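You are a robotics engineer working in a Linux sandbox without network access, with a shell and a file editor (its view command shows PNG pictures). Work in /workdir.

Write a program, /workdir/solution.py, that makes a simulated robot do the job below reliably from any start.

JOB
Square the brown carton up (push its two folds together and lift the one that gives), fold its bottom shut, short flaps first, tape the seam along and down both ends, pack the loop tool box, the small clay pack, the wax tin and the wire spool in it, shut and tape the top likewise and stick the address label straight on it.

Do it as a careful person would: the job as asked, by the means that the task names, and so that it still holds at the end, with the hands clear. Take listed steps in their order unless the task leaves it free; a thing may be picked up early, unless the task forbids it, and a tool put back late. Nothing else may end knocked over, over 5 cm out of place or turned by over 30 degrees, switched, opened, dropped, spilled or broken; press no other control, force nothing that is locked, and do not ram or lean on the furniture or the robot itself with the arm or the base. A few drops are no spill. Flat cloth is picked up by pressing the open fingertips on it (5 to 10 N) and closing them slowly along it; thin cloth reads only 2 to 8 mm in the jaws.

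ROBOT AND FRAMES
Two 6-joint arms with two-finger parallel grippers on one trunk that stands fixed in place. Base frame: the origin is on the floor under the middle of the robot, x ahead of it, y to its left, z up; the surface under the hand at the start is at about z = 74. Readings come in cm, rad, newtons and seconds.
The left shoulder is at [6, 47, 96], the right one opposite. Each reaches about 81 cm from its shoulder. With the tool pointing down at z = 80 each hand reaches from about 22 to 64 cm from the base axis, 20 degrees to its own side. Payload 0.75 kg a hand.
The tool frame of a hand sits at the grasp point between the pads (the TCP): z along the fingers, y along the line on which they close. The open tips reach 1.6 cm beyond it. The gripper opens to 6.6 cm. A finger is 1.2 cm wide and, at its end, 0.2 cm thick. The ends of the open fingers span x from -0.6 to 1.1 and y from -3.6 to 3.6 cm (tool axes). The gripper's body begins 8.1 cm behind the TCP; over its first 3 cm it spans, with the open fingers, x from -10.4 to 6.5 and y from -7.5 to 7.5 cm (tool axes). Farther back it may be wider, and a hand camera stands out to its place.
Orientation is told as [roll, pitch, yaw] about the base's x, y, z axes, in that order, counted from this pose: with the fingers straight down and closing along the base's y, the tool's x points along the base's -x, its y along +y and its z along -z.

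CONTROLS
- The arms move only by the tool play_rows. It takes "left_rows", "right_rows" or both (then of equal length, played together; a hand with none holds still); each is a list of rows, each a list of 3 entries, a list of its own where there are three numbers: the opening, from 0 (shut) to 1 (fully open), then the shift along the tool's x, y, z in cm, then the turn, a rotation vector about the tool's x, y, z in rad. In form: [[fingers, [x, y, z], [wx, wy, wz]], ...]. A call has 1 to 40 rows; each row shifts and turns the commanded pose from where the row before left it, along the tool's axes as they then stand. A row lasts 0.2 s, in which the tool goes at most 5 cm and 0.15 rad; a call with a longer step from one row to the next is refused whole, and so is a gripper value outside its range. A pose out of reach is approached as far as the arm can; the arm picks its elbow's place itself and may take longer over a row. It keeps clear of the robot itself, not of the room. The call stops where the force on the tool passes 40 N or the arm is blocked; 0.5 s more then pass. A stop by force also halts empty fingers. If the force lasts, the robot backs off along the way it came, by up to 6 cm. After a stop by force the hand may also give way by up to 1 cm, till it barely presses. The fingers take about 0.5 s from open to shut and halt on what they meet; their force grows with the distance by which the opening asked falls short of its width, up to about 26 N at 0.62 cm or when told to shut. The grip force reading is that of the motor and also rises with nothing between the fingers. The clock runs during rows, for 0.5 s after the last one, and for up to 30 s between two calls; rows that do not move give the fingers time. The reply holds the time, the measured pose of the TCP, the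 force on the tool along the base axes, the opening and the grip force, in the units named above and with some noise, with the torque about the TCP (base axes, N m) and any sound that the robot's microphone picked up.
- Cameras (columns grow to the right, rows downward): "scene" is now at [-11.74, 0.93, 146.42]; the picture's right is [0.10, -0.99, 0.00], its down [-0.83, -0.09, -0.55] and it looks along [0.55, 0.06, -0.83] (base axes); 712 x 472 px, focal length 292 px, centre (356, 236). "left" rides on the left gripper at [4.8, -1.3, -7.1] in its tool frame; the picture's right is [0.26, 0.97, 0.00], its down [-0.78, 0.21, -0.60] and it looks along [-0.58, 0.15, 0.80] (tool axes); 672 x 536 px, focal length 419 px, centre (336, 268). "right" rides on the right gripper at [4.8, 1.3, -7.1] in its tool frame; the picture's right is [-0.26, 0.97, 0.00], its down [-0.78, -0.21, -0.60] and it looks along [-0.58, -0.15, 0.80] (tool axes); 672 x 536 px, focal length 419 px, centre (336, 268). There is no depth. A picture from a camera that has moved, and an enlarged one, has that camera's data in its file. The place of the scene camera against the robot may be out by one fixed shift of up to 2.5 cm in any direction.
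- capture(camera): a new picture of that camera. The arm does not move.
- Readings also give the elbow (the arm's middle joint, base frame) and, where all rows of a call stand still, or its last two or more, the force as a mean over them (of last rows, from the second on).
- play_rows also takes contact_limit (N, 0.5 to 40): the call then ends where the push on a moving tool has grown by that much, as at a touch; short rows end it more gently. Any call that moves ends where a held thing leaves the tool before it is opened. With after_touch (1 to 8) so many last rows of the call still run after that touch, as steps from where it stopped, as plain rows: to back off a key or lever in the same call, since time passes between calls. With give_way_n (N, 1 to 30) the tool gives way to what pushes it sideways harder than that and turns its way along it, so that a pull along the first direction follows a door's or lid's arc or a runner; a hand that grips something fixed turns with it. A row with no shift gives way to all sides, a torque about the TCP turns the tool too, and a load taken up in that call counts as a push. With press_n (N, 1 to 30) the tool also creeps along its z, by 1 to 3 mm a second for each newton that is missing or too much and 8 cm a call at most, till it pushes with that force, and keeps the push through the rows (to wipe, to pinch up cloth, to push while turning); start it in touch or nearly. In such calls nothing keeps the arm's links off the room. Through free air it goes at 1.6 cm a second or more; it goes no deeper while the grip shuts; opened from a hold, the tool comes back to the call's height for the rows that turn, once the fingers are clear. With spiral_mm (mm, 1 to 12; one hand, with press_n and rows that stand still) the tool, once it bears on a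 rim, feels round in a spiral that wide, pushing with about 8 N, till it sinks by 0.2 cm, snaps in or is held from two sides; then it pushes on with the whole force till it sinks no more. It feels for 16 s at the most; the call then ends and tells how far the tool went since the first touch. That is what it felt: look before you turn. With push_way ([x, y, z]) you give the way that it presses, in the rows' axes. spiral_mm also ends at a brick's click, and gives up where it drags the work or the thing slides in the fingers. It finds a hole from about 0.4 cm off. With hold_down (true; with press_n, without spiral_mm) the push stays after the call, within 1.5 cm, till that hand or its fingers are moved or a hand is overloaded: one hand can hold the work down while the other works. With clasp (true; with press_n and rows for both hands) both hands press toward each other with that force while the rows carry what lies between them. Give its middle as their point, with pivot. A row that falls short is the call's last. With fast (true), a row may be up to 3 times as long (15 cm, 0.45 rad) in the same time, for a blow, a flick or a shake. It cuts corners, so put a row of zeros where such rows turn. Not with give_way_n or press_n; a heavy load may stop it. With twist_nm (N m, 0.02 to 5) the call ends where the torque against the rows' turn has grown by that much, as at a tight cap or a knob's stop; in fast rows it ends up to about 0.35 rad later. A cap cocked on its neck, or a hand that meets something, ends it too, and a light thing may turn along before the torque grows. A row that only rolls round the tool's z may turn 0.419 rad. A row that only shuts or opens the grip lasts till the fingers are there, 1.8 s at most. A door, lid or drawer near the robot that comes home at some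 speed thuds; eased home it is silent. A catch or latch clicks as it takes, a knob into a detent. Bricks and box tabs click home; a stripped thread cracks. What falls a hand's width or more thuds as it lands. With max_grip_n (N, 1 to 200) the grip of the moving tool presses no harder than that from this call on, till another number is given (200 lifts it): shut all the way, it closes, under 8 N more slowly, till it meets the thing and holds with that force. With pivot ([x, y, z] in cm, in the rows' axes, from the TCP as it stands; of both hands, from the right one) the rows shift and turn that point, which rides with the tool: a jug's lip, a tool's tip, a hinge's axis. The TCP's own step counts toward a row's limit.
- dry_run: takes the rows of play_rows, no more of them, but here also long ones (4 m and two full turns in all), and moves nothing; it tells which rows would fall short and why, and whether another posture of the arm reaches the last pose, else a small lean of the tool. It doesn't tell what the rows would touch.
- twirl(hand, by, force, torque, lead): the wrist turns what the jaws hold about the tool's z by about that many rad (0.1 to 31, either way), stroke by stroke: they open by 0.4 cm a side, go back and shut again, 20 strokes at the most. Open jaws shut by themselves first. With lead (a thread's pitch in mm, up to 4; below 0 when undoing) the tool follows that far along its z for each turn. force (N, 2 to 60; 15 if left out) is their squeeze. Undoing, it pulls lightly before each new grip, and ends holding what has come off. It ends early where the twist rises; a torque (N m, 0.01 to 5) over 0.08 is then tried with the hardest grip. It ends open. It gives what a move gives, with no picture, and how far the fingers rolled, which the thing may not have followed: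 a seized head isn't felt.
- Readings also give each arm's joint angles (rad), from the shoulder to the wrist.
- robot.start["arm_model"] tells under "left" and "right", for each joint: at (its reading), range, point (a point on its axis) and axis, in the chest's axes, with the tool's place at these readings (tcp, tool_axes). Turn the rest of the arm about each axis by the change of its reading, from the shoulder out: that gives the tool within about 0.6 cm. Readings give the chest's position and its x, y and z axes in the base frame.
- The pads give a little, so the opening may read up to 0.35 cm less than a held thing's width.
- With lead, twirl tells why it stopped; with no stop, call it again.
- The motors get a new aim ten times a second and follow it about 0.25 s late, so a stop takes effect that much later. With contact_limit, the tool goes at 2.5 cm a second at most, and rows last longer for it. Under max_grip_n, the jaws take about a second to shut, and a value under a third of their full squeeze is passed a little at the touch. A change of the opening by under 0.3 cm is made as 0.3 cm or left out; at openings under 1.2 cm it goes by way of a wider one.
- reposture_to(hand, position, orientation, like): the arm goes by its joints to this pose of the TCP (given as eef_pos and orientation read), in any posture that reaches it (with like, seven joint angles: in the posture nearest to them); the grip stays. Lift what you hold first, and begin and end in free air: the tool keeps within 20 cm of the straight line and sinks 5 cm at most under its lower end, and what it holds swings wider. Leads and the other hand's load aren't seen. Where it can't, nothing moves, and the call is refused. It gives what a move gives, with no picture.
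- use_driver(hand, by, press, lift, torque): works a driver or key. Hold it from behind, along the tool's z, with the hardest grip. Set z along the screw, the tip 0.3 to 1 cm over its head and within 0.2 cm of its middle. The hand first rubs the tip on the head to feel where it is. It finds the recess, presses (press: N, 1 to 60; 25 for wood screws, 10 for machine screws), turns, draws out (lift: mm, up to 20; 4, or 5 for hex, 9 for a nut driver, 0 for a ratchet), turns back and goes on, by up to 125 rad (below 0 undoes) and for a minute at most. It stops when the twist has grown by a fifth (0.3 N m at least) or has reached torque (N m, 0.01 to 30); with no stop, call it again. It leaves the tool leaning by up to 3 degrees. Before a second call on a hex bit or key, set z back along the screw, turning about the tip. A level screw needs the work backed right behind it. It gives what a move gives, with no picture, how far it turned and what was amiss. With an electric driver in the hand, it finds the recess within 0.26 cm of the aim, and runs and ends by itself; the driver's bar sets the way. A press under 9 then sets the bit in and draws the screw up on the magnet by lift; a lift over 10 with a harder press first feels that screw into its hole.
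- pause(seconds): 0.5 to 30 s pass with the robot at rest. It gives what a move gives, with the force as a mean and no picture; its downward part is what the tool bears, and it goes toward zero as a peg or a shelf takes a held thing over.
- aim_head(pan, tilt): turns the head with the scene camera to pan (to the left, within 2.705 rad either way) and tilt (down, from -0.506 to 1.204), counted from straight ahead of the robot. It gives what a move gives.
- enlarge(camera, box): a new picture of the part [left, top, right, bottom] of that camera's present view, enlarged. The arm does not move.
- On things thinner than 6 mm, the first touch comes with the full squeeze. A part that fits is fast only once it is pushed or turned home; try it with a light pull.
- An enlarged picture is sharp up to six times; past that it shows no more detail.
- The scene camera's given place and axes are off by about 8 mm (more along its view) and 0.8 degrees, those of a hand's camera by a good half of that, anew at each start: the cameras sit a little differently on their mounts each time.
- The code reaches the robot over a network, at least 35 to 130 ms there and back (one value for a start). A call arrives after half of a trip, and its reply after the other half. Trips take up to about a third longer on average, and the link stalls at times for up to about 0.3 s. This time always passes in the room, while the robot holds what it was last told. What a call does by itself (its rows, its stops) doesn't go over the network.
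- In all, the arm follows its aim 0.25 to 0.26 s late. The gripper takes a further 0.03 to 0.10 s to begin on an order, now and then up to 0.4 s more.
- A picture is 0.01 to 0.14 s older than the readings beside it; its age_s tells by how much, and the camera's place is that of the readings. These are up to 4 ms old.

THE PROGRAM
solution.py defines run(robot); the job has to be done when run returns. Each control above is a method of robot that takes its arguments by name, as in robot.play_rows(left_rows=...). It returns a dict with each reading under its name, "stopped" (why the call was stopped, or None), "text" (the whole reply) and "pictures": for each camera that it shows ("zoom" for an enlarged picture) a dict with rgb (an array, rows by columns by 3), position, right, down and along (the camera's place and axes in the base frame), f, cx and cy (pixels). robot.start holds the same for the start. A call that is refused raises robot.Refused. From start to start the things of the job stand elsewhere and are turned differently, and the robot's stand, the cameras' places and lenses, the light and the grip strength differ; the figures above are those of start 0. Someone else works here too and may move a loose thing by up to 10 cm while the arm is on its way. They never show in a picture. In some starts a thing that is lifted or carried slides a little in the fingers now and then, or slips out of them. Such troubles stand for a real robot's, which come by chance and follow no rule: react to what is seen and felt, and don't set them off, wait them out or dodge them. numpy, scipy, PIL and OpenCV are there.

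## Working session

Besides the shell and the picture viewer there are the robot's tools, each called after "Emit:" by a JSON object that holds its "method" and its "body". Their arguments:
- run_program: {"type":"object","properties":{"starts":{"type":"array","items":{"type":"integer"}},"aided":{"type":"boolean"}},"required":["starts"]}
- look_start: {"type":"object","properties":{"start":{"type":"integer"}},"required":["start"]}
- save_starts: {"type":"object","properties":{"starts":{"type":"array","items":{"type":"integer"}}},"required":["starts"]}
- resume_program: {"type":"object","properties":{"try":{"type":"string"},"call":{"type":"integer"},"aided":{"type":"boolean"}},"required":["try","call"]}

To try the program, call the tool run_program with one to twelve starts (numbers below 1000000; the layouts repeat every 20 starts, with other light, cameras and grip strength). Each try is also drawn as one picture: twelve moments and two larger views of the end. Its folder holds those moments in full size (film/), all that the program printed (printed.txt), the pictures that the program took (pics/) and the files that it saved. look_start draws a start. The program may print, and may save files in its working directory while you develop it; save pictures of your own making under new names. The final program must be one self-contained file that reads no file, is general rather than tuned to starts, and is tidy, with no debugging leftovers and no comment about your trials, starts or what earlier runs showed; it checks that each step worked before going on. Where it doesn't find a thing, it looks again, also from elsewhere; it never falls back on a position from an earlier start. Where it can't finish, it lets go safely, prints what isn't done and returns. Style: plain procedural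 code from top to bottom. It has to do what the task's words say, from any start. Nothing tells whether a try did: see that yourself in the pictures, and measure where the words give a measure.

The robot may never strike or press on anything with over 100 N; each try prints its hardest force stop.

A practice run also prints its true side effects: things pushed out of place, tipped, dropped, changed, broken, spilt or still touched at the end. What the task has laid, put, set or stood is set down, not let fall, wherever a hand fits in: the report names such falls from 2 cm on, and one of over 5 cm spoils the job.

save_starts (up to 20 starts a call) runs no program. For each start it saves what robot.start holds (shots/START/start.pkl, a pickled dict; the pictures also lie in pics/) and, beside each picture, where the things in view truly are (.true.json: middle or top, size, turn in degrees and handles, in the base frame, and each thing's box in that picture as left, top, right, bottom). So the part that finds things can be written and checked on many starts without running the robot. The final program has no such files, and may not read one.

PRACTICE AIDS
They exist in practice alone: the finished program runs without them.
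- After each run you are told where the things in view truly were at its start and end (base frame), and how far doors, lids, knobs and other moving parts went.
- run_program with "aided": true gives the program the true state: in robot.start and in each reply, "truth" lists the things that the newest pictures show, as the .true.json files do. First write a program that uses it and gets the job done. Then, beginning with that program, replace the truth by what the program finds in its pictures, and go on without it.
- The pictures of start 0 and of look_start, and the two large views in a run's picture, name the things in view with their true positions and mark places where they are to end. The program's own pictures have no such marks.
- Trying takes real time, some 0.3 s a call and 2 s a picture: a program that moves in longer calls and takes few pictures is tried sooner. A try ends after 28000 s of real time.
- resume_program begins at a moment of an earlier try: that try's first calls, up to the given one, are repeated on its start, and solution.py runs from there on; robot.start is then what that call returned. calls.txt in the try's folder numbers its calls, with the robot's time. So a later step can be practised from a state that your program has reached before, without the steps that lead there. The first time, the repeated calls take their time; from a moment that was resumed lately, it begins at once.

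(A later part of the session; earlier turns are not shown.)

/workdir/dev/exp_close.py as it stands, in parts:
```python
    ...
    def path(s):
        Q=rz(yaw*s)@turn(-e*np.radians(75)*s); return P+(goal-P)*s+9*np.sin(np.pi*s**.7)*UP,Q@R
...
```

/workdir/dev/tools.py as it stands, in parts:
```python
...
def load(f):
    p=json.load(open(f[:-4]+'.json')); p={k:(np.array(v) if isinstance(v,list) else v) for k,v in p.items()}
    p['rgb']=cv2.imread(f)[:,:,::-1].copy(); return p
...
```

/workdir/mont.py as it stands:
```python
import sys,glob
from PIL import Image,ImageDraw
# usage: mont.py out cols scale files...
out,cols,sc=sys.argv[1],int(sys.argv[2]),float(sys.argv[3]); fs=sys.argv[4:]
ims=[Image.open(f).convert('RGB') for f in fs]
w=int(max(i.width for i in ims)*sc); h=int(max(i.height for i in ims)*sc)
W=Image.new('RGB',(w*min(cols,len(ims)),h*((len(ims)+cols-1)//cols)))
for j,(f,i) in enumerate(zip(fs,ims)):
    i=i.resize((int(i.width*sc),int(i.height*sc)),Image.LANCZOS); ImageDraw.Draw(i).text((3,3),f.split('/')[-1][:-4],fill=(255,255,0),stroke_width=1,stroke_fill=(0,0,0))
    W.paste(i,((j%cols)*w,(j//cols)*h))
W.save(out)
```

```bash
cd /workdir && cat dev/vision.py && cat dev/exp_close.py
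```

```text
from motion import *

LENGTH, WIDTH, WALL, SHORT_WALL, FLAP, BOARD = 22.0, 15.0, 9.6, 8.8, 7.62, 0.35
LENS = {'left': vec(4.8, -1.3, -7.1), 'right': vec(4.8, 1.3, -7.1)}
FACING = {'left': axes([-0.58, 0.15, 0.8], x=[0.26, 0.97, 0]), 'right': axes([-0.58, -0.15, 0.8], x=[-0.26, 0.97, 0])}
PARK = {'left': vec(25, 55, 110), 'right': vec(25, -55, 110)}


# ---------------------------------------------------------------- pictures

def camera_pose(camera, shot, offset=None, mount=None):
    """Where a camera truly was for a picture, given the errors of the joints and of its mount."""
    place, R = shot['position'], axes(shot['along'], x=shot['right'])
    mount = S[camera]['mount'] if mount is None else mount
    if camera == 'scene':
        return place + mount[:3], turn(mount[3:]) @ R
    offset = S[camera]['offset'] if offset is None else offset
    (p0, R0), (p1, R1) = shot['tool'], fk(camera, shot['joints'] + offset)
    return p1 + R1 @ (R0.T @ (place - p0) + mount[:3]), R1 @ turn(mount[3:]) @ R0.T @ R


def take(robot, camera, box=None):
    if box is None:
        shot = dict(note(robot.capture(camera=camera))['pictures'][camera])
    else:
        shot = dict(note(robot.enlarge(camera=camera, box=box))['pictures']['zoom'])
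    if camera in HANDS:
        shot.update(tool=read_pose(camera), joints=read_joints(camera))
    shot['pose'] = camera_pose(camera, shot)
    return shot


def project(shot, points, at=None):
    place, R = shot['pose'] if at is None else at
    d = (np.asarray(points, float) - place) @ R
    return shot['f'] * d[..., :2] / d[..., 2:] + vec(shot['cx'], shot['cy'])


def close_up(robot, centre, radius):
    """An enlarged picture of the scene camera round a point."""
    whole = S['overview']
    u, v = project(whole, centre)
    r = radius * whole['f'] / ((centre - whole['pose'][0]) @ whole['pose'][1][:, 2])
    rows, columns = whole['rgb'].shape[:2]
    box = np.clip([u - 1.5 * r, v - r, u + 1.5 * r, v + r], 0, [columns, rows, columns, rows])
    return take(robot, 'scene', [int(b) for b in box])


def plan_view(shot, z, centre, radius, scale):
    """The picture as if all lay at height z and was seen from above; rows run along x, columns along y."""
    steps = np.arange(-radius, radius, 1 / scale)
    x, y = np.meshgrid(centre[0] + steps, centre[1] + steps, indexing='ij')
    uv = project(shot, np.stack([x, y, np.full_like(x, z)], -1)).astype(np.float32) - 0.5
    return cv2.remap(shot['rgb'], uv[..., 0], uv[..., 1], cv2.INTER_LINEAR).astype(np.float32), x, y


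def brownness(rgb):
    """High on card, near zero on the grey table and the black robot."""
    return (rgb[..., 0] - rgb[..., 2]) / (rgb.sum(-1) + 40)


def find_edges(shot, channel, points, along, inward, reach, at=None, least=0.06):
    """Seeks the step in a channel across each point of a model's edges: image points, normals, found."""
    uv = project(shot, points, at)
    tangent = project(shot, points + 0.1 * along, at) - uv
    normal = tangent[:, ::-1] * vec(-1, 1) / np.linalg.norm(tangent, axis=1, keepdims=True)
    normal *= -np.sign(((project(shot, points + 0.1 * inward, at) - uv) * normal).sum(1, keepdims=True))
    steps = np.arange(-reach - 2, reach + 2.01, 0.25)
    probes = uv[:, None] + steps[None, :, None] * normal[:, None] - 0.5
    values = map_coordinates(channel, [probes[..., 1], probes[..., 0]], order=1, cval=np.nan)
    steps = steps[4:-4]
    fall = np.nan_to_num(values[:, :-8] - values[:, 8:]) * (1 - 0.3 * np.abs(steps) / reach)
    peak = fall.max(1, keepdims=True)
    near = np.clip(fall.argmax(1)[:, None] + np.arange(-4, 5), 0, len(steps) - 1)
    share = np.maximum(np.take_along_axis(fall, near, 1) - 0.5 * peak, 0) + 1e-9
    return uv + normal * ((steps[near] * share).sum(1) / share.sum(1))[:, None], normal, peak[:, 0] > least


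def edge_points(edges, spacing=1.2):
    """Points, directions and inward directions along edges given as (from, to, inward)."""
    rows = []
    for a, b, inward in np.array(edges, float):
        count = max(2, int(np.linalg.norm(b - a) / spacing))
        rows += [(a + (b - a) * t, unit(b - a), inward) for t in np.arange(1, count + 1) / (count + 1)]
    return np.array(rows).transpose(1, 0, 2)


# ---------------------------------------------------------------- the flat carton and the calibration

def flat_model(place):
    """The edges of the flaps that lie on top of the flat carton at (x, y, yaw) of its middle."""
    edges, half, slot = [], (LENGTH + WIDTH) / 2, 0.27
    for s in (1, -1):
        for a, b, root, za, zb in ((WIDTH - half + slot, half - slot, WALL / 2, 1.22, 1.22),
                                   (slot - half, WIDTH - half - slot, SHORT_WALL / 2, 0.71, 1.21)):
            near, far = s * root, s * (root + FLAP)
            edges += [((a, near, za), (a, far, za), (1, 0, 0)), ((b, near, zb), (b, far, zb), (-1, 0, 0)),
                      ((a, far, za), (b, far, zb), (0, -s, 0))]
    points, along, inward = edge_points(edges) @ rz(place[2]).T
    return points + vec(place[0], place[1], TABLE), along, inward


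def spot_flat(shot, guess=(42, -15, -90), radius=45, turns=90):
    """The rough (x, y, yaw) of the flat carton in a picture, or None."""
    view, x, y = plan_view(shot, TABLE + 1, guess, radius, 2)
    seen = view.sum(-1) > 60
    if seen.sum() < 3000:
        return None
    brown = cv2.GaussianBlur(brownness(view), (0, 0), 1)
    score = (seen * np.clip((brown - np.percentile(brown[seen], 15) - 0.08) / 0.03, -1, 1)).astype(np.float32)
    u, v = np.meshgrid(*[np.arange(-26, 26.1, 0.5)] * 2, indexing='ij')
    best = (0, None)
    for yaw in guess[2] + np.arange(-turns, turns, 2):
        c, s = cos_sin(yaw)
        out = np.maximum(np.abs(c * u + s * v) - (LENGTH + WIDTH) / 2, np.abs(c * v - s * u) - WALL / 2 - FLAP)
        shape = ((out < 0) * 1.0 - (out >= 0) * (out < 3)).astype(np.float32)
        match = cv2.filter2D(score, -1, shape, borderType=cv2.BORDER_CONSTANT)
        k = np.unravel_index(match.argmax(), match.shape)
        if match[k] > best[0]:
            best = (match[k], vec(x[k], y[k], yaw))
    return best[1] if best[0] > 2000 else None


def redness(shot):
    return (shot['rgb'][..., 0].astype(np.float32) - shot['rgb'][..., 2]) / 300


def flat_sighting(shot, rough):
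    """Matches the flat carton's edges in a picture from a camera whose place is only roughly known."""
    rough = spot_flat(shot, rough, 32, 14)
    if rough is None:
        return None
    model, (place, R), x = flat_model(rough), shot['pose'], np.zeros(6)
    for reach in (16, 10, 6, 4, 3, 3):
        uv, normal, found = find_edges(shot, redness(shot), *model, reach, (place + x[:3], turn(x[3:] / 30) @ R))

        def misfit(x):
            return ((project(shot, model[0], (place + x[:3], turn(x[3:] / 30) @ R)) - uv) * normal).sum(1)
        x = least_squares(lambda x: np.r_[misfit(x)[found], x * (1 if reach > 8 else 0.1)], x, loss='cauchy', f_scale=max(0.3, reach / 8)).x
    found &= np.abs(misfit(x)) < 1
    return (uv, normal, found) if found.sum() > 60 else None


def viewpoints(hand, centre, count):
    """Reachable poses from which a hand's camera sees a point, with the wrist in many postures."""
    dice, pool = np.random.default_rng(0), []
    for _ in range(1500):
        sight = unit([dice.uniform(-0.6, 0.8), dice.uniform(-0.3, 1.2) * SIGN[hand], -1])
        R = axes(sight, x=[0.3, 1, 0.1]) @ rz(dice.uniform(0, 360)) @ rx(-9) @ FACING[hand].T
        p = centre - sight * dice.uniform(32, 42) - R @ LENS[hand]
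        q = ik(hand, p, R)
        if p[2] > TABLE + 20 and 22 < p[0] < 52 and slack(q) > 0.15 and q[4] < 1.7 and abs(q[3]) < 1.6 and abs(q[5]) < 2.5:
            pool.append((q, p, R))
    chosen = pool[:1]
    while len(chosen) < count:
        chosen.append(max(pool, key=lambda a: min(np.linalg.norm((a[0] - b[0]) * vec(2, 2, 1, 1, 2, 1)) for b in chosen)))
    return [(p, R) for _, p, R in sorted(chosen, key=lambda a: a[0][5])]


def gather_views(robot, rough):
    centre = vec(rough[0], rough[1], TABLE + 1)
    views = [('scene', close_up(robot, centre, 21))]
    for hand in HANDS:
        for p, R in viewpoints(hand, centre, 9):
            try:
                swing(robot, hand, p, R)
            except robot.Refused:
                continue
            note(robot.pause(seconds=0.5))
            views.append((hand, take(robot, hand)))
        swing(robot, hand, PARK[hand], DOWN)
    return views


def fit_errors(views, rough):
    """The errors of the joints and cameras, and the flat carton's place, that best explain the views."""
    def unpack(y):
        errors = {'scene': dict(mount=np.r_[1.5 * y[24:27], np.radians(0.6) * y[27:30]])}
        for hand, z in zip(HANDS, (y[:12], y[12:24])):
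            errors[hand] = dict(offset=np.radians([0.7, 0.4, 0.4, 3, 3, 3]) * z[:6],
                                mount=np.r_[FACING[hand] @ (vec(0.3, 0.3, 0.8) * z[6:9]), np.radians(0.3) * z[9:]])
        return errors, rough + vec(3, 3, 5) * y[30:]

    def distances(y):
        errors, place = unpack(y)
        points = flat_model(place)[0]
        return [((project(shot, points, camera_pose(camera, shot, **errors[camera])) - seen[0]) * seen[1]).sum(1)[seen[2]]
                if seen else np.zeros(0) for (camera, shot), seen in zip(views, sightings)]

    def misfit(y, scale):
        d = np.concatenate(distances(y))
        return np.r_[y, np.sign(d) * scale * np.sqrt(np.log1p((d / scale) ** 2)) / 5]

    sightings, y = [flat_sighting(shot, rough) for _, shot in views], np.zeros(33)
    for scale in (40, 8, 3):
        y = least_squares(misfit, y, args=(scale,), ftol=1e-4).x
    for reach in (8, 4):
        errors, place = unpack(y)
        sightings = [find_edges(shot, redness(shot), *flat_model(place), reach, camera_pose(camera, shot, **errors[camera]))
                     for camera, shot in views]
        y = least_squares(misfit, y, args=(reach / 3,), ftol=1e-4).x
    matched = [camera for (camera, _), d in zip(views, distances(y)) if (np.abs(d) < 2.5).sum() > 50]
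    S['fit'] = [np.median(np.abs(d)).round(1) if len(d) else None for d in distances(y)]
    return (*unpack(y), 'scene' in matched and min(matched.count(hand) for hand in HANDS) >= 5)


def calibrate(robot):
    """Finds the errors of both arms and all three cameras from views of the flat carton; gives its place."""
    S['scene'] = dict(mount=np.zeros(6))
    for hand in HANDS:
        swing(robot, hand, PARK[hand], DOWN)
    note(robot.aim_head(pan=-0.05, tilt=0.85))
    for _ in range(3):
        S['overview'] = take(robot, 'scene')
        rough = spot_flat(S['overview'])
        if rough is None:
            continue
        errors, place, good = fit_errors(gather_views(robot, rough), rough)
        if good:
            for camera in errors:
                S[camera].update(errors[camera])
            S['overview']['pose'] = camera_pose('scene', S['overview'])
            for hand in HANDS:
                swing(robot, hand, PARK[hand], DOWN)
            return place
    raise Failure('the flat carton was not found')
import sys; sys.path.insert(0,'/workdir/dev')
from dbg import *
def at(t,R): return np.asarray(t,float)-R@TIP
def lean(d,a,x): return axes(np.sin(np.radians(a))*np.asarray(d)-np.cos(np.radians(a))*UP,x=x)
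G=vec(1.0,.3,0)
def calib(robot): pass
def drag(robot): pass
def sq1(robot): pass
def sq2(robot): pass
def sq3(robot):
    e,n=S['e'],S['n']
    H=np.array(T['brown carton']['centre'])+G+11*e; a0=T['brown carton left wall']['now']
    R=lean(-e,8,e)
    def arc(a,dz):
        c,s=cos_sin(a); return at(H+(15*c-3)*e+(15*s+.45+dz)*UP,R),R
    S['right']['grip']=.75
    swing(robot,'right',*arc(a0,6)); move(robot,'right',*arc(a0,1)); settle(robot,'right'); move(robot,'right',*arc(a0,-.3),step=.3); st('on','right'); take(robot,'scene'); angles('on')
    for lo,hi in ((a0,90),(90,110),(110,130),(130,147),(147,120),(120,92)):
        play(robot,{'right':[arc(a,np.interp(a,[100,130],[-.3,0]) if hi>lo else .1) for a in np.linspace(lo,hi,7)[1:]]}); st(hi,'right'); take(robot,'scene'); angles(hi)
    shift(robot,'right',6*UP); swing(robot,'right',PARK['right'],DOWN); snap(robot,'rest',H-11*e+5*UP,25); angles('rest')
def hinge(name): t=TT['brown carton '+name]; return np.array(t['pivot'])+G
def about(P,a,pose):
    Q=turn(a); return P+Q@(pose[0]-P),Q@pose[1]
V=vec(36,-12,90)
def frame():
    b,f=hinge('back bottom flap'),hinge('front bottom flap'); ax=np.array(TT['brown carton back bottom flap']['axis'])
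    u=unit(ax*[1,1,0]*np.sign(ax[1])); return (b+f)/2,u,np.cross(u,UP)
def stand(robot):
    swing(robot,'left',PARK['left'],DOWN)
    t=TT['brown carton back bottom flap']; e=S['e']; n=S['n']
    B=turn(-e*np.radians(15))
    P=np.array(t['pivot'])+G-B@n*5.6+1.5*e
    R=B@axes(rz(10)@n,x=e)
    grip(robot,'right',.9)
    yaw=-75-np.degrees(np.arctan2(e[1],e[0])); goal=vec(37,-13,99)+rz(15)@vec(7.5,-1.5,0)
    def path(s):
        Q=rz(yaw*s)@turn(-e*np.radians(75)*s); return P+(goal-P)*s+9*np.sin(np.pi*s**.7)*UP,Q@R
    ok=ease('right',[path(s) for s in np.linspace(0,1,25)]); log(ok,[ik('right',*path(s)) for s in (0,.5,1)]); assert ok>0
    swing(robot,'right',P-7*R[:,2]+8*UP,R); move(robot,'right',P-7*R[:,2])
    move(robot,'right',P,step=1); settle(robot,'right'); grip(robot,'right',0,4)
    play(robot,{'right':[path(s) for s in np.linspace(0,1,25)[1:]]})
    shift(robot,'right',-2.2*UP,step=.5); st('down','right')
    snap(robot,'down',V,24); angles('down'); log(frame())
def sweep(robot,hand,Hh,d,keys,tag,R0=None):
    def arc(a,r,l):
        c,s=cos_sin(a); R=lean(d,l,d) if R0 is None else R0; return at(Hh+(r*s-.7*c)*d+(r*c+.6*s)*UP,R),R
    p,R=arc(*keys[0]); log('slack',[slack(ik(hand,*arc(*k))).round(2) for k in keys],ik(hand,p,R))
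    swing(robot,hand,p+4*UP-5*R[:,2],R); move(robot,hand,p,R); settle(robot,hand)
    for a,b in zip(keys,keys[1:]):
        play(robot,{hand:[arc(*k) for k in np.linspace(a,b,int(abs(a[0]-b[0])/6)+2)[1:]]}); st(b,hand); snap(robot,f'{tag}{b[0]}',V,22); angles(b[0])
SK=[(-15,5.8,30),(30,5.6,30),(80,4,5),(105,3,0),(130,3,0),(90,3,0)]
def short1(robot):
    c,u,v=frame(); S['left']['grip']=.9
    sweep(robot,'left',c+11*u+1.8*v-.4*UP,-u,SK,'l')
    shift(robot,'left',5*UP); shift(robot,'left',8*u); snap(robot,'rest',V,22); angles('rest')
def pinch(robot,hand,P,R):
    S[hand]['grip']=.5; log('pinch',ik(hand,P,R))
    swing(robot,hand,P-6*R[:,2]+2*UP,R); move(robot,hand,P,R,step=1); settle(robot,hand); grip(robot,hand,0,4); st('pinch',hand)
def let_go(robot,hand):
    grip(robot,hand,.5,3); shift(robot,hand,-6*S[hand]['aim'][1][:,2]+2*UP)
def short2(robot):
    c,u,v=frame()
    pinch(robot,'left',c-7.65*v+6*u+5.8*UP,lean(-u,40,-u))
    let_go(robot,'right'); S['right']['grip']=.9
    sweep(robot,'right',c-11*u-1.8*v-.4*UP,u,SK,'r')
    shift(robot,'right',5*UP); shift(robot,'right',-8*u); snap(robot,'rest',V,22); angles('rest')
def crease(robot,name,d,yaw):
    Hh=hinge(name); R=lean(d,0,rz(yaw)@d); S['right']['grip']=0
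    def arc(a,r=3.6):
        c,s=cos_sin(a); return at(Hh+(r*s-.5*c)*d+(r*c+.3*s)*UP,R),R
    p,_=arc(45); swing(robot,'right',p+7*UP,R); move(robot,'right',p); settle(robot,'right')
    for lo,hi in ((45,110),(110,130),(130,145),(145,160)):
        play(robot,{'right':[arc(a) for a in np.linspace(lo,hi,8)[1:]]}); st(hi,'right'); take(robot,'scene'); angles(hi)
    snap(robot,'deep',V,22); robot.pause(seconds=10)
    play(robot,{'right':[arc(a) for a in np.linspace(160,60,25)[1:]]}); shift(robot,'right',9*UP); snap(robot,'rest',V,22); angles('rest')
def over(robot):
    c,u,v=frame()
    crease(robot,'right bottom flap',u,-45)
    let_go(robot,'left'); swing(robot,'left',PARK['left'],DOWN); take(robot,'scene'); c,u,v=frame()
    crease(robot,'left bottom flap',-u,45)
def long1(robot):
    take(robot,'scene'); c,u,v=frame()
    def arc(h,a,r):
        k=SIGN[h]; d=-k*v; R=lean(k*u,45,d); cs,sn=cos_sin(a)
        return at(c-7.65*d-k*.6*u+(r*sn-1.0*cs)*d+(r*cs+.3*sn)*UP,R),R
    for h in HANDS[::-1]:
        S[h]['grip']=0; p,R=arc(h,-12,5.8); log(h,ik(h,p,R),ik(h,*arc(h,90,5.5)))
        swing(robot,h,p+6*UP-2*R[:,2],R); move(robot,h,p)
    settle(robot,*HANDS)
    for lo,hi in ((-12,20),(20,45),(45,70),(70,90),(90,103)):
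        play(robot,{h:[arc(h,a,np.interp(a,[0,90],[5.8,5.2])) for a in np.linspace(lo,hi,7)[1:]] for h in HANDS}); st(hi); snap(robot,'both',V,22); angles(hi)
    robot.pause(seconds=6)
    play(robot,{h:[arc(h,a,5.4) for a in np.linspace(100,30,9)] for h in HANDS})
    shift(robot,'right',6*UP-4*u); swing(robot,'right',PARK['right'],DOWN)
    shift(robot,'left',6*UP+4*u); snap(robot,'rest',V,22); angles('rest')
def hold(robot):
    c,u,v=frame(); R=lean(-u,45,-u); S['left']['grip']=1
    def P(a): 
        cs,sn=cos_sin(a); return at(c+7.5*u+(5.3*cs+.3)*UP,R),R,min(1,2*(7.65-5.3*sn-.2)/6.6)
    swing(robot,'left',*P(0)[:2]); settle(robot,'left')
    play(robot,{'left':[P(a) for a in np.linspace(40,100,10)]}); st('held','left'); snap(robot,'held',V,22); angles('held')
def run(robot): drive(robot,[calib,drag,sq1,sq2,sq3,stand,short1,short2,over,long1,hold])
```

```bash
cd /workdir && cat runs/022_start6/solution.py; echo -------; cat runs/025_start6/solution.py | tail -30; cut -c1-170 runs/063_start6/log.txt | tail -75
```

```text
import sys; sys.path.insert(0,'/workdir/dev')
from dbg import *
def at(t,R): return np.asarray(t,float)-R@TIP
def flat_place(robot,guess):
    shot=close_up(robot,vec(guess[0],guess[1],75),23); keep(shot,f'{robot.n:04d}_flat'); x=spot_flat(shot,guess,40,40)
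    for reach in (12,6,3):
        uv,nn,f=find_edges(shot,redness(shot),*flat_model(x),reach)
        x=least_squares(lambda x:((project(shot,flat_model(x)[0])-uv)*nn).sum(1)[f],x,loss='cauchy',f_scale=1).x
    return x
def calib(robot):
    S['flat']=calibrate(robot); log(S['flat'],S['fit'])
def drag(robot):
    f=S['flat']; R=axes([0,.2,-1],x=[-1,0,0]); P=vec(f[0],f[1]-2,75.2)
    swing(robot,'right',at(P+[0,0,12],R),R); move(robot,'right',at(P+[0,0,2],R)); st('pre','right'); settle(robot,'right'); st('pre','right')
    for z in (1,.5,0,-.5,-1):
        move(robot,'right',at(P+[0,0,z],R)); st(f'z{z}','right')
    shift(robot,'right',[-8,5,0],step=1); st('dragged','right')
    shift(robot,'right',[0,0,12]); swing(robot,'right',PARK['right'],DOWN)
    S['flat']=flat_place(robot,f); log(S['flat']); angles('')
def lean(d,a,x): return axes(np.sin(np.radians(a))*np.asarray(d)-np.cos(np.radians(a))*UP,x=x)
def sq1(robot):
    f=S['flat']; Q=rz(f[2]); e=Q[:,0]; n=Q[:,1]; C=vec(f[0],f[1],TABLE); L=C-18.5*e; H=C+3.5*e
    RL=lean(e,20,e); RR=lean(-e,4,e)
    for h,P,R in (('left',L-1.3*e+.2*UP,RL),('right',C+20*e,RR)):
        S[h]['grip']=.75
        swing(robot,h,at(P+5*UP,R),R); move(robot,h,at(P+1.2*UP,R)); settle(robot,h); move(robot,h,at(P-.25*UP,R),step=.5)
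    shift(robot,'left',1.2*e,step=.5)
    def arc(a): 
        d=np.interp(a,[2,10,30,60],[2.6,2.9,1.2,.5]); c,s=cos_sin(a); return at(H+(15*c+.6-d)*e+(15*s-np.interp(a,[2,30,60],[.6,.6,1.5]))*UP,RR),RR
    def stop(a):
        R=lean(e,np.interp(a,[25,50],[20,38]),e); return at(L-np.interp(a,[25,50],[.1,.5])*e+np.interp(a,[25,50],[0,.2])*UP,R),R
    move(robot,'right',*arc(2),step=.7)
    for a0,a1 in ((2,10),(10,25),(25,50),(50,70),(70,80),(80,90),(90,100)):
        A=np.linspace(a0,a1,7)[1:]
        play(robot,{'right':[arc(a) for a in A],**({'left':[stop(a) for a in A]} if a0==25 else {})})
        st(a1); snap(robot,f'a{a1}',C+5*UP,22); angles(a1)
    S.update(C=C,e=e,n=n,L=L,H=H)
def sq2(robot):
    C,e=S['C'],S['e']
    for k in range(3):
        shift(robot,'right',3*e-1*UP); note(robot.pause(seconds=1)); snap(robot,f'rel',C+5*UP,22); angles('rel')
def run(robot): drive(robot,[calib,drag,sq1,sq2])
-------
import sys; sys.path.insert(0,'/workdir/dev')
from dbg import *
def at(t,R): return np.asarray(t,float)-R@TIP
def lean(d,a,x): return axes(np.sin(np.radians(a))*np.asarray(d)-np.cos(np.radians(a))*UP,x=x)
G=vec(1.0,.3,0)
def calib(robot): pass
def drag(robot): pass
def sq1(robot): pass
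def sq2(robot):
    C,e,H,L=S['C'],S['e'],S['H'],S['L']
    def arc(a,t,d=0,dz=0):
        R=lean(-e,t,e); c,s=cos_sin(a); return H+(15*c-d)*e+(15*s+.6+dz)*UP-R@vec(-.4,0,.3),R
    play(robot,{'right':line(S['right']['aim'],arc(103,-22,0,-1.0),step=.5,angle=.06)})
    move(robot,'left',S['left']['aim'][0]-5*e+7*UP); shift(robot,'left',-8*e+14*UP)
    play(robot,{'right':[arc(a,-22,0,np.interp(a,[103,135],[-1.0,-.6])) for a in np.linspace(103,135,9)[1:]]}); take(robot,'scene'); angles(135); st('','right')
    play(robot,{'right':[arc(a,-22,-.3,0) for a in np.linspace(135,70,14)[1:]]})
    shift(robot,'right',3*e+12*UP); swing(robot,'right',PARK['right'],DOWN); snap(robot,'b',C+5*UP,25); angles('rest')
    for n in T:
        if 'carton' in n: log(n,{k:v for k,v in T[n].items() if k in('centre','axis','pivot','yaw','tilt')})
def stand(robot):
    t=T['brown carton back bottom flap']; e=S['e']; n=S['n']
    P=np.array(t['centre'])+G-1.2*n
    R0=axes(rz(-35)@n,y=UP)
    log([ (ik('left',P,R,f).round(2),slack(ik('left',P,R,f))) for R in (R0,R0@rz(180)) for f in (1,-1)])
    Ra=turn(-e*np.pi/2); yaw=0-np.degrees(np.arctan2(e[1],e[0]))
    for R in (R0,R0@rz(180)):
        for s in np.linspace(0,1,5):
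            Q=rz(yaw*s)@turn(-e*np.pi/2*s); p=P+(vec(36,3,96.2)-P)*s+8*np.sin(np.pi*s)*UP; log(s,(Q@R)[:,2],ik('left',p,Q@R))
def run(robot): drive(robot,[calib,drag,sq1,sq2,stand])
  [213] TEXT ['right hand out of reach, approached as far as the arm can: row 12 (row 12: joint 6 at its end (1 is at the shoulder); short by 0.7 cm and 0.087 rad)']
bent l tip [28.3 -3.  94.7] e [-0. -0.  0.] er [-0. -0. -0.] F [0. 0. 4.] w 0.27 q [ 0.8  0.5  1.6  1.3  1.  -1. ]
bent r tip [ 40.3 -13.   94.7] e [0. 0. 0.] er [0. 0. 0.] F [-0.  0.  4.] w 0.26 q [ 0.5  0.1  2.2  1.7  0.6 -3. ]
bent bb=41 fb=45 lb=100 rb=97 lt=0 rt=0 bw=91 lw=89 rw=89 ([33.3, -8.6, 90.7], -78.0)
  [218] TEXT ['right hand out of reach, approached as far as the arm can: row 1 (row 1: joint 6 at its end (1 is at the shoulder); short by 0.6 cm and 0.07 rad)']
rest l tip [30.8  3.1 98.4] e [ 0.1  0.1 -0.4] er [0. 0. 0.] F [ 4. -4. -1.] w 3.33 q [ 0.7  0.3  1.7  1.2  1.1 -0.9]
rest r tip [ 38.5 -18.9  98.7] e [ 0.1 -0.  -0.3] er [-0.  0. -0.] F [ 5.  3. -1.] w 3.25 q [ 0.4 -0.1  2.3  1.5  0.7 -2.8]
rest bb=22 fb=24 lb=100 rb=97 lt=0 rt=0 bw=93 lw=87 rw=87 ([33.0, -8.2, 90.6], -83.0)
== done bend call 225 t 329.4
frame [33.99 -7.88 91.2 ] 6.911227119024681
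45 l tip [39.1 -6.9 96. ] e [0.8 0.5 0.6] er [-0. -0.  1.] F [ 8. -6.  1.] w 0.0 q [0.9 0.6 1.2 0.7 0.8 0.5]
45 r tip [29.2 -8.2 96. ] e [-0.5  0.2  0.5] er [0. 0. 1.] F [-7. -3.  1.] w 0.0 q [0.8 0.  2.  0.9 0.7 0.1]
45 bb=34 fb=39 lb=100 rb=97 bt=0 ft=1 bw=93 lw=87 rw=87 ([33.0, -8.2, 90.6], -83.0)
70 l tip [37.9 -7.2 94.6] e [1.  0.3 1.3] er [-1. -1.  1.] F [ 7. -4.  5.] w 0.0 q [0.9 0.6 1.3 0.7 0.7 0.5]
70 r tip [30.7 -7.8 94.3] e [-0.4  0.4  1. ] er [ 1. -0.  0.] F [-6. -2.  5.] w 0.0 q [0.8 0.1 2.  1.  0.7 0. ]
70 bb=53 fb=62 lb=100 rb=97 bt=0 ft=1 bw=93 lw=87 rw=87 ([33.0, -8.2, 90.6], -83.0)
104 l tip [36.8 -7.6 91.5] e [0.4 0.1 1.3] er [-1. -1.  1.] F [ 2. -1.  7.] w 0.0 q [0.9 0.6 1.4 0.8 0.7 0.4]
104 r tip [31.6 -7.7 91.5] e [-0.   0.4  1.3] er [ 1. -0.  0.] F [-0.  0. 11.] w 0.0 q [ 0.7  0.2  2.   1.1  0.6 -0.1]
104 bb=90 fb=91 lb=100 rb=97 bt=0 ft=1 bw=93 lw=87 rw=87 ([32.9, -8.2, 90.6], -83.0)
frame [33.89 -7.88 91.2 ] 6.911227119024681
held l tip [33.3 -0.8 92. ] e [ 0.2 -0.4  1.7] er [-2. -1.  0.] F [ 2. -2. 10.] w 4.66 q [0.9 0.3 1.8 1.  0.5 1.8]
held bb=88 fb=88 lb=100 rb=97 bt=0 ft=1 lt=0 bw=93 lw=87 ([33.1, -8.2, 90.6], -84.0)
== done longs call 254 t 381.6
frame [34.1  -7.86 91.2 ] 6.34019174590991
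ready r tip [ 39.4 -34.5 100.1] e [ 0.  -0.1  0. ] er [0. 0. 0.] F [  2.  -0. -10.] w 2.18 q [ 0.7 -0.1  2.8 -2.5  1.2  0.3]
   roller -3.1 -0.0 -5.5 [-0.07, 0.18, 0.11]
ready bb=90 fb=90 lb=100 rb=97 ft=1 lt=0 bw=93 lw=87 ([33.1, -8.2, 90.6], -84.0)
[ 0.01 -0.01  0.    0.02 -0.01 -0.01]
== done gun call 268 t 404.2
  [269] TEXT ['heard: rip']
(1.8, -5.5, -32) r tip [ 38.7 -30.2 100.3] e [-0.1 -0.5  0.2] er [-1. -0. -1.] F [-1. -9. -2.] w 2.18 q [ 0.9 -0.1  2.7 -2.2  1.2  0.2]
   roller 1.1 0.1 -5.6 [-0.58, 0.15, 0.12]
(1.8, -5.5, -32) bb=90 fb=90 lb=100 rb=97 ft=1 lt=0 bw=93 lw=87 ([33.6, -6.0, 90.6], -79.0)
(1.8, -0.3, -32) r tip [ 38.6 -29.7 105.2] e [-0.2 -0.1 -0.2] er [-2. -0.  0.] F [  1.  -2. -11.] w 2.19 q [ 0.9 -0.3  2.6 -2.2  1.1 -0.1]
   roller 1.3 -0.2 -0.9 [-0.53, -0.21, -0.16]
(1.8, -0.3, -32) bb=90 fb=90 lb=100 rb=97 ft=1 lt=0 bw=93 lw=87 ([33.6, -6.0, 90.6], -79.0)
(1, 0.6, -15) r tip [ 38.  -25.4 109.7] e [-0.3  0.3  0.4] er [ 0. -1.  1.] F [ 1. -3. -8.] w 2.18 q [ 1.1 -0.3  2.5 -2.   1.1 -0.6]
   roller 1.3 -0.3 1.0 [0.02, 0.07, 0.14]
(1, 0.6, -15) bb=90 fb=90 lb=100 rb=97 ft=1 lt=0 bw=93 lw=87 ([33.6, -6.0, 90.6], -79.0)
(2, 0.3, 0) r tip [ 37.3 -19.8 111.2] e [-0.4  0.2  0.7] er [-0. -1.  1.] F [-1. -5. -5.] w 2.18 q [ 1.2 -0.2  2.3 -1.9  1.1 -0.9]
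   roller 2.1 -0.0 0.9 [0.06, 0.14, 0.15]
(2, 0.3, 0) bb=90 fb=90 lb=100 rb=97 ft=1 lt=0 bw=93 lw=87 ([33.6, -6.0, 90.6], -79.0)
  [277] TEXT ['heard: snap, rip']
(3, -1, 15) r tip [ 36.7 -13.8 110.8] e [-0.3  0.3  1.4] er [-1. -2.  2.] F [-0. -4.  1.] w 2.18 q [ 1.3  0.   2.1 -1.9  1.2 -1.2]
   roller 3.0 0.5 0.5 [-0.02, -0.13, 0.06]
(3, -1, 15) bb=90 fb=91 lb=100 rb=97 ft=1 lt=0 bw=93 lw=87 ([33.6, -6.0, 90.6], -79.0)
  [279] TEXT ['heard: rip, rip']
(10, -1, 15) r tip [ 35.9  -6.7 110.8] e [-0.4  0.4  1.5] er [-1. -2.  2.] F [ 0. -7. -1.] w 2.18 q [ 1.3  0.2  1.9 -1.8  1.3 -1.3]
   roller 10.1 0.4 0.5 [0.05, 0.01, 0.15]
(10, -1, 15) bb=90 fb=91 lb=100 rb=97 ft=1 lt=0 bw=93 lw=87 ([33.6, -6.0, 90.6], -79.0)
== done tape1 call 280 t 423.1
side l tip [39.1  0.  91.9] e [-0.1 -0.7  2.1] er [-2. -0.  1.] F [ 6. -5. 19.] w 1.63 q [0.7 0.9 0.8 0.9 1.6 1.3]
   roller 10.4 0.3 0.5 [0.1, -0.02, 0.07]
side bb=90 fb=90 lb=100 rb=97 bt=0 lt=0 bw=93 lw=87 ([33.6, -6.0, 90.6], -79.0)
== done side call 285 t 431.6
  [286] TEXT ['heard: rip']
(21, -1, 25) r tip [ 33.9   7.4 110.3] e [-0.8  0.3  1.5] er [-1. -2.  1.] F [-2. -9. -4.] w 2.18 q [ 1.4  0.6  1.2 -1.7  1.3 -1.8]
   roller 21.1 -0.0 0.5 [0.13, 0.06, 0.19]
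(21, -1, 25) bb=90 fb=90 lb=100 rb=97 bt=0 lt=0 bw=93 lw=87 ([33.6, -6.0, 90.6], -79.0)
(22.5, -0.5, 40) r tip [ 33.4  13.4 109.2] e [-0.6  0.3  1.8] er [-1. -2.  1.] F [ -2. -14.  -5.] w 2.18 q [ 1.5  0.9  0.7 -1.6  1.3 -2.2]
   roller 22.6 0.3 1.4 [0.22, -0.05, 0.17]
(22.5, -0.5, 40) bb=90 fb=90 lb=100 rb=97 bt=0 lt=0 bw=93 lw=87 ([33.6, -6.0, 90.6], -79.0)
  [290] TEXT ['heard: snap']
(23.5, -0.5, 44) r tip [ 33.2  15.1 108.3] e [-0.6 -0.   1.7] er [-1. -2.  1.] F [-1. -9. -3.] w 2.18 q [ 1.5  1.1  0.3 -1.6  1.3 -2.5]
   roller 23.3 0.2 1.3 [0.27, 0.0, 0.14]
(23.5, -0.5, 44) bb=90 fb=90 lb=100 rb=97 bt=0 lt=0 bw=93 lw=87 ([33.6, -6.0, 90.6], -79.0)
  [292] TEXT ['heard: rip']
(23, -2, 46) r tip [ 32.8  15.5 107. ] e [-1.   0.3  2.2] er [-2. -4.  1.] F [ 0.  6. -2.] w 2.18 q [ 1.5  1.1  0.3 -1.6  1.3 -2.5]
   roller 22.8 0.2 0.7 [-0.08, -0.07, -0.11]
(23, -2, 46) bb=90 fb=90 lb=100 rb=97 bt=0 lt=0 bw=93 lw=87 ([33.6, -6.0, 90.6], -79.0)
  [294] TEXT ['heard: rip']
(22.3, -5, 46) r tip [ 32.7  15.1 105.9] e [-1.2  0.5  4.1] er [-3. -5.  2.] F [ 1. 15.  6.] w 2.24 q [ 1.5  1.1  0.6 -1.7  1.3 -2.4]
   roller 22.1 0.5 -0.2 [-0.69, -0.03, 0.11]
(22.3, -5, 46) bb=90 fb=90 lb=100 rb=97 bt=0 lt=0 bw=93 lw=87 ([33.6, -6.0, 90.6], -79.0)
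== done tape2 call 295 t 447.2
```

View /workdir/start0/pics/000_scene.png

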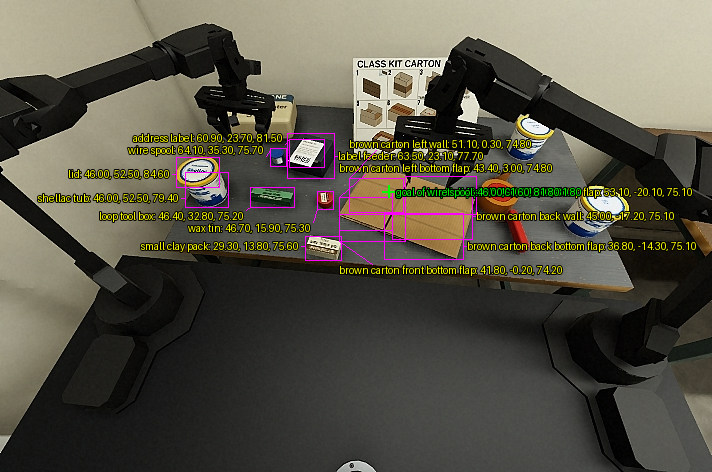

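```bash
cd /workdir && python3 - <<'E'
import pickle,sys
sys.path.insert(0,'dev')
n,S,T,TT=pickle.load(open('runs/063_start6/ck_tape2.pkl','rb'))
for k,t in TT.items():
    if 'carton' not in k or 'inside' in k or k=='brown carton': print(k,{a:b for a,b in t.items() if a not in('name','box')})
E
ls runs/063_start6 runs/063_start6/s; cat runs/063_start6/printed.txt | head -20
```

```text
brown carton {'centre': [26.0, -7.4, 86.4], 'size': [22.0, 9.6, 0.4], 'yaw': -79.0, 'tilt': 90, 'foot_top_z': [81.6, 91.2]}
loop tool box {'centre': [42.2, 18.4, 75.2], 'size': [13.0, 3.8, 2.4], 'yaw': 100.0, 'tilt': 0, 'foot_top_z': [74.0, 76.4]}
brown carton inside {'top': [33.6, -6.0, 90.6], 'size': [20.8, 13.8], 'yaw': -79.0}
small clay pack {'centre': [32.0, 16.1, 75.6], 'size': [9.0, 4.5, 3.2], 'yaw': -51.0, 'tilt': 0, 'foot_top_z': [74.0, 77.2]}
wax tin {'centre': [39.5, 36.2, 75.3], 'size': [5.1, 5.1, 2.6], 'yaw': -137.0, 'tilt': 0, 'foot_top_z': [74.0, 76.6]}
wire spool {'centre': [30.4, 30.6, 75.7], 'size': [4.8, 4.8, 3.4], 'yaw': 36.0, 'tilt': 0, 'foot_top_z': [74.0, 77.4]}
address label {'centre': [55.0, 20.1, 81.5], 'size': [7.6, 11.4, 0.0], 'yaw': -83.0, 'tilt': 0, 'foot_top_z': [81.4, 81.6]}
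lid {'centre': [41.0, -67.0, 84.6], 'size': [11.8, 11.8, 1.0], 'yaw': -90.0, 'tilt': 0, 'foot_top_z': [84.1, 85.1]}
shellac tub {'centre': [41.0, 47.5, 79.4], 'size': [11.0, 11.0, 10.7], 'yaw': -90.0, 'tilt': 0, 'foot_top_z': [74.0, 84.7]}
clay slip tub {'centre': [41.0, -67.0, 79.4], 'size': [11.0, 11.0, 10.7], 'yaw': -90.0, 'tilt': 0, 'foot_top_z': [74.0, 84.7]}
red tape gun {'centre': [32.2, 10.8, 104.9], 'size': [30.7, 12.5, 5.8], 'yaw': -87.0, 'tilt': 90, 'foot_top_z': [90.8, 119.0], 'handles': [[31.8, 19.4, 109.0]]}
label feeder {'centre': [57.6, 20.4, 77.7], 'size': [12.0, 11.8, 7.5], 'yaw': -83.0, 'tilt': 0, 'foot_top_z': [74.0, 81.5]}
leaflet {'centre': [78.8, -9.5, 87.3], 'size': [42.0, 19.3, 26.5], 'yaw': -85.0, 'tilt': 0, 'foot_top_z': [74.0, 100.5]}
mould soap tub {'centre': [73.0, -56.0, 79.4], 'size': [11.0, 11.0, 10.7], 'yaw': -90.0, 'tilt': 0, 'foot_top_z': [74.0, 84.7]}
runs/063_start6:
calls.txt
ck_bend.pkl
ck_gun.pkl
ck_longs.pkl
ck_side.pkl
ck_tape1.pkl
ck_tape2.pkl
film
film.png
log.txt
pics
printed.txt
rec.pkl
s
solution.py

runs/063_start6/s:
0216_bent.pkl
0216_bent.png
0225_rest.pkl
0225_rest.png
0237_45.pkl
0237_45.png
0239_70.pkl
0239_70.png
0241_104.pkl
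0241_104.png
0254_held.pkl
0254_held.png
0268_ready.pkl
0268_ready.png
0270_(1.8,-5.5,-32).pkl
0270_(1.8,-5.5,-32).png
0272_(1.8,-0.3,-32).pkl
0272_(1.8,-0.3,-32).png
0274_(1,0.6,-15).pkl
0274_(1,0.6,-15).png
0276_(2,0.3,0).pkl
0276_(2,0.3,0).png
0278_(3,-1,15).pkl
0278_(3,-1,15).png
0280_(10,-1,15).pkl
0280_(10,-1,15).png
0285_side.pkl
0285_side.png
0287_(21,-1,25).pkl
0287_(21,-1,25).png
0289_(22.5,-0.5,40).pkl
0289_(22.5,-0.5,40).png
0291_(23.5,-0.5,44).pkl
0291_(23.5,-0.5,44).png
0293_(23,-2,46).pkl
0293_(23,-2,46).png
0295_(22.3,-5,46).pkl
0295_(22.3,-5,46).png
```

```bash
cd /workdir && python3 mont.py v/a.png 4 0.55 runs/063_start6/s/026[89]*.png runs/063_start6/s/027*.png runs/063_start6/s/028*.png runs/063_start6/s/029*.png; ls v
```

```text
a.png
b.png
m0.png
m1.png
sets.pkl
```

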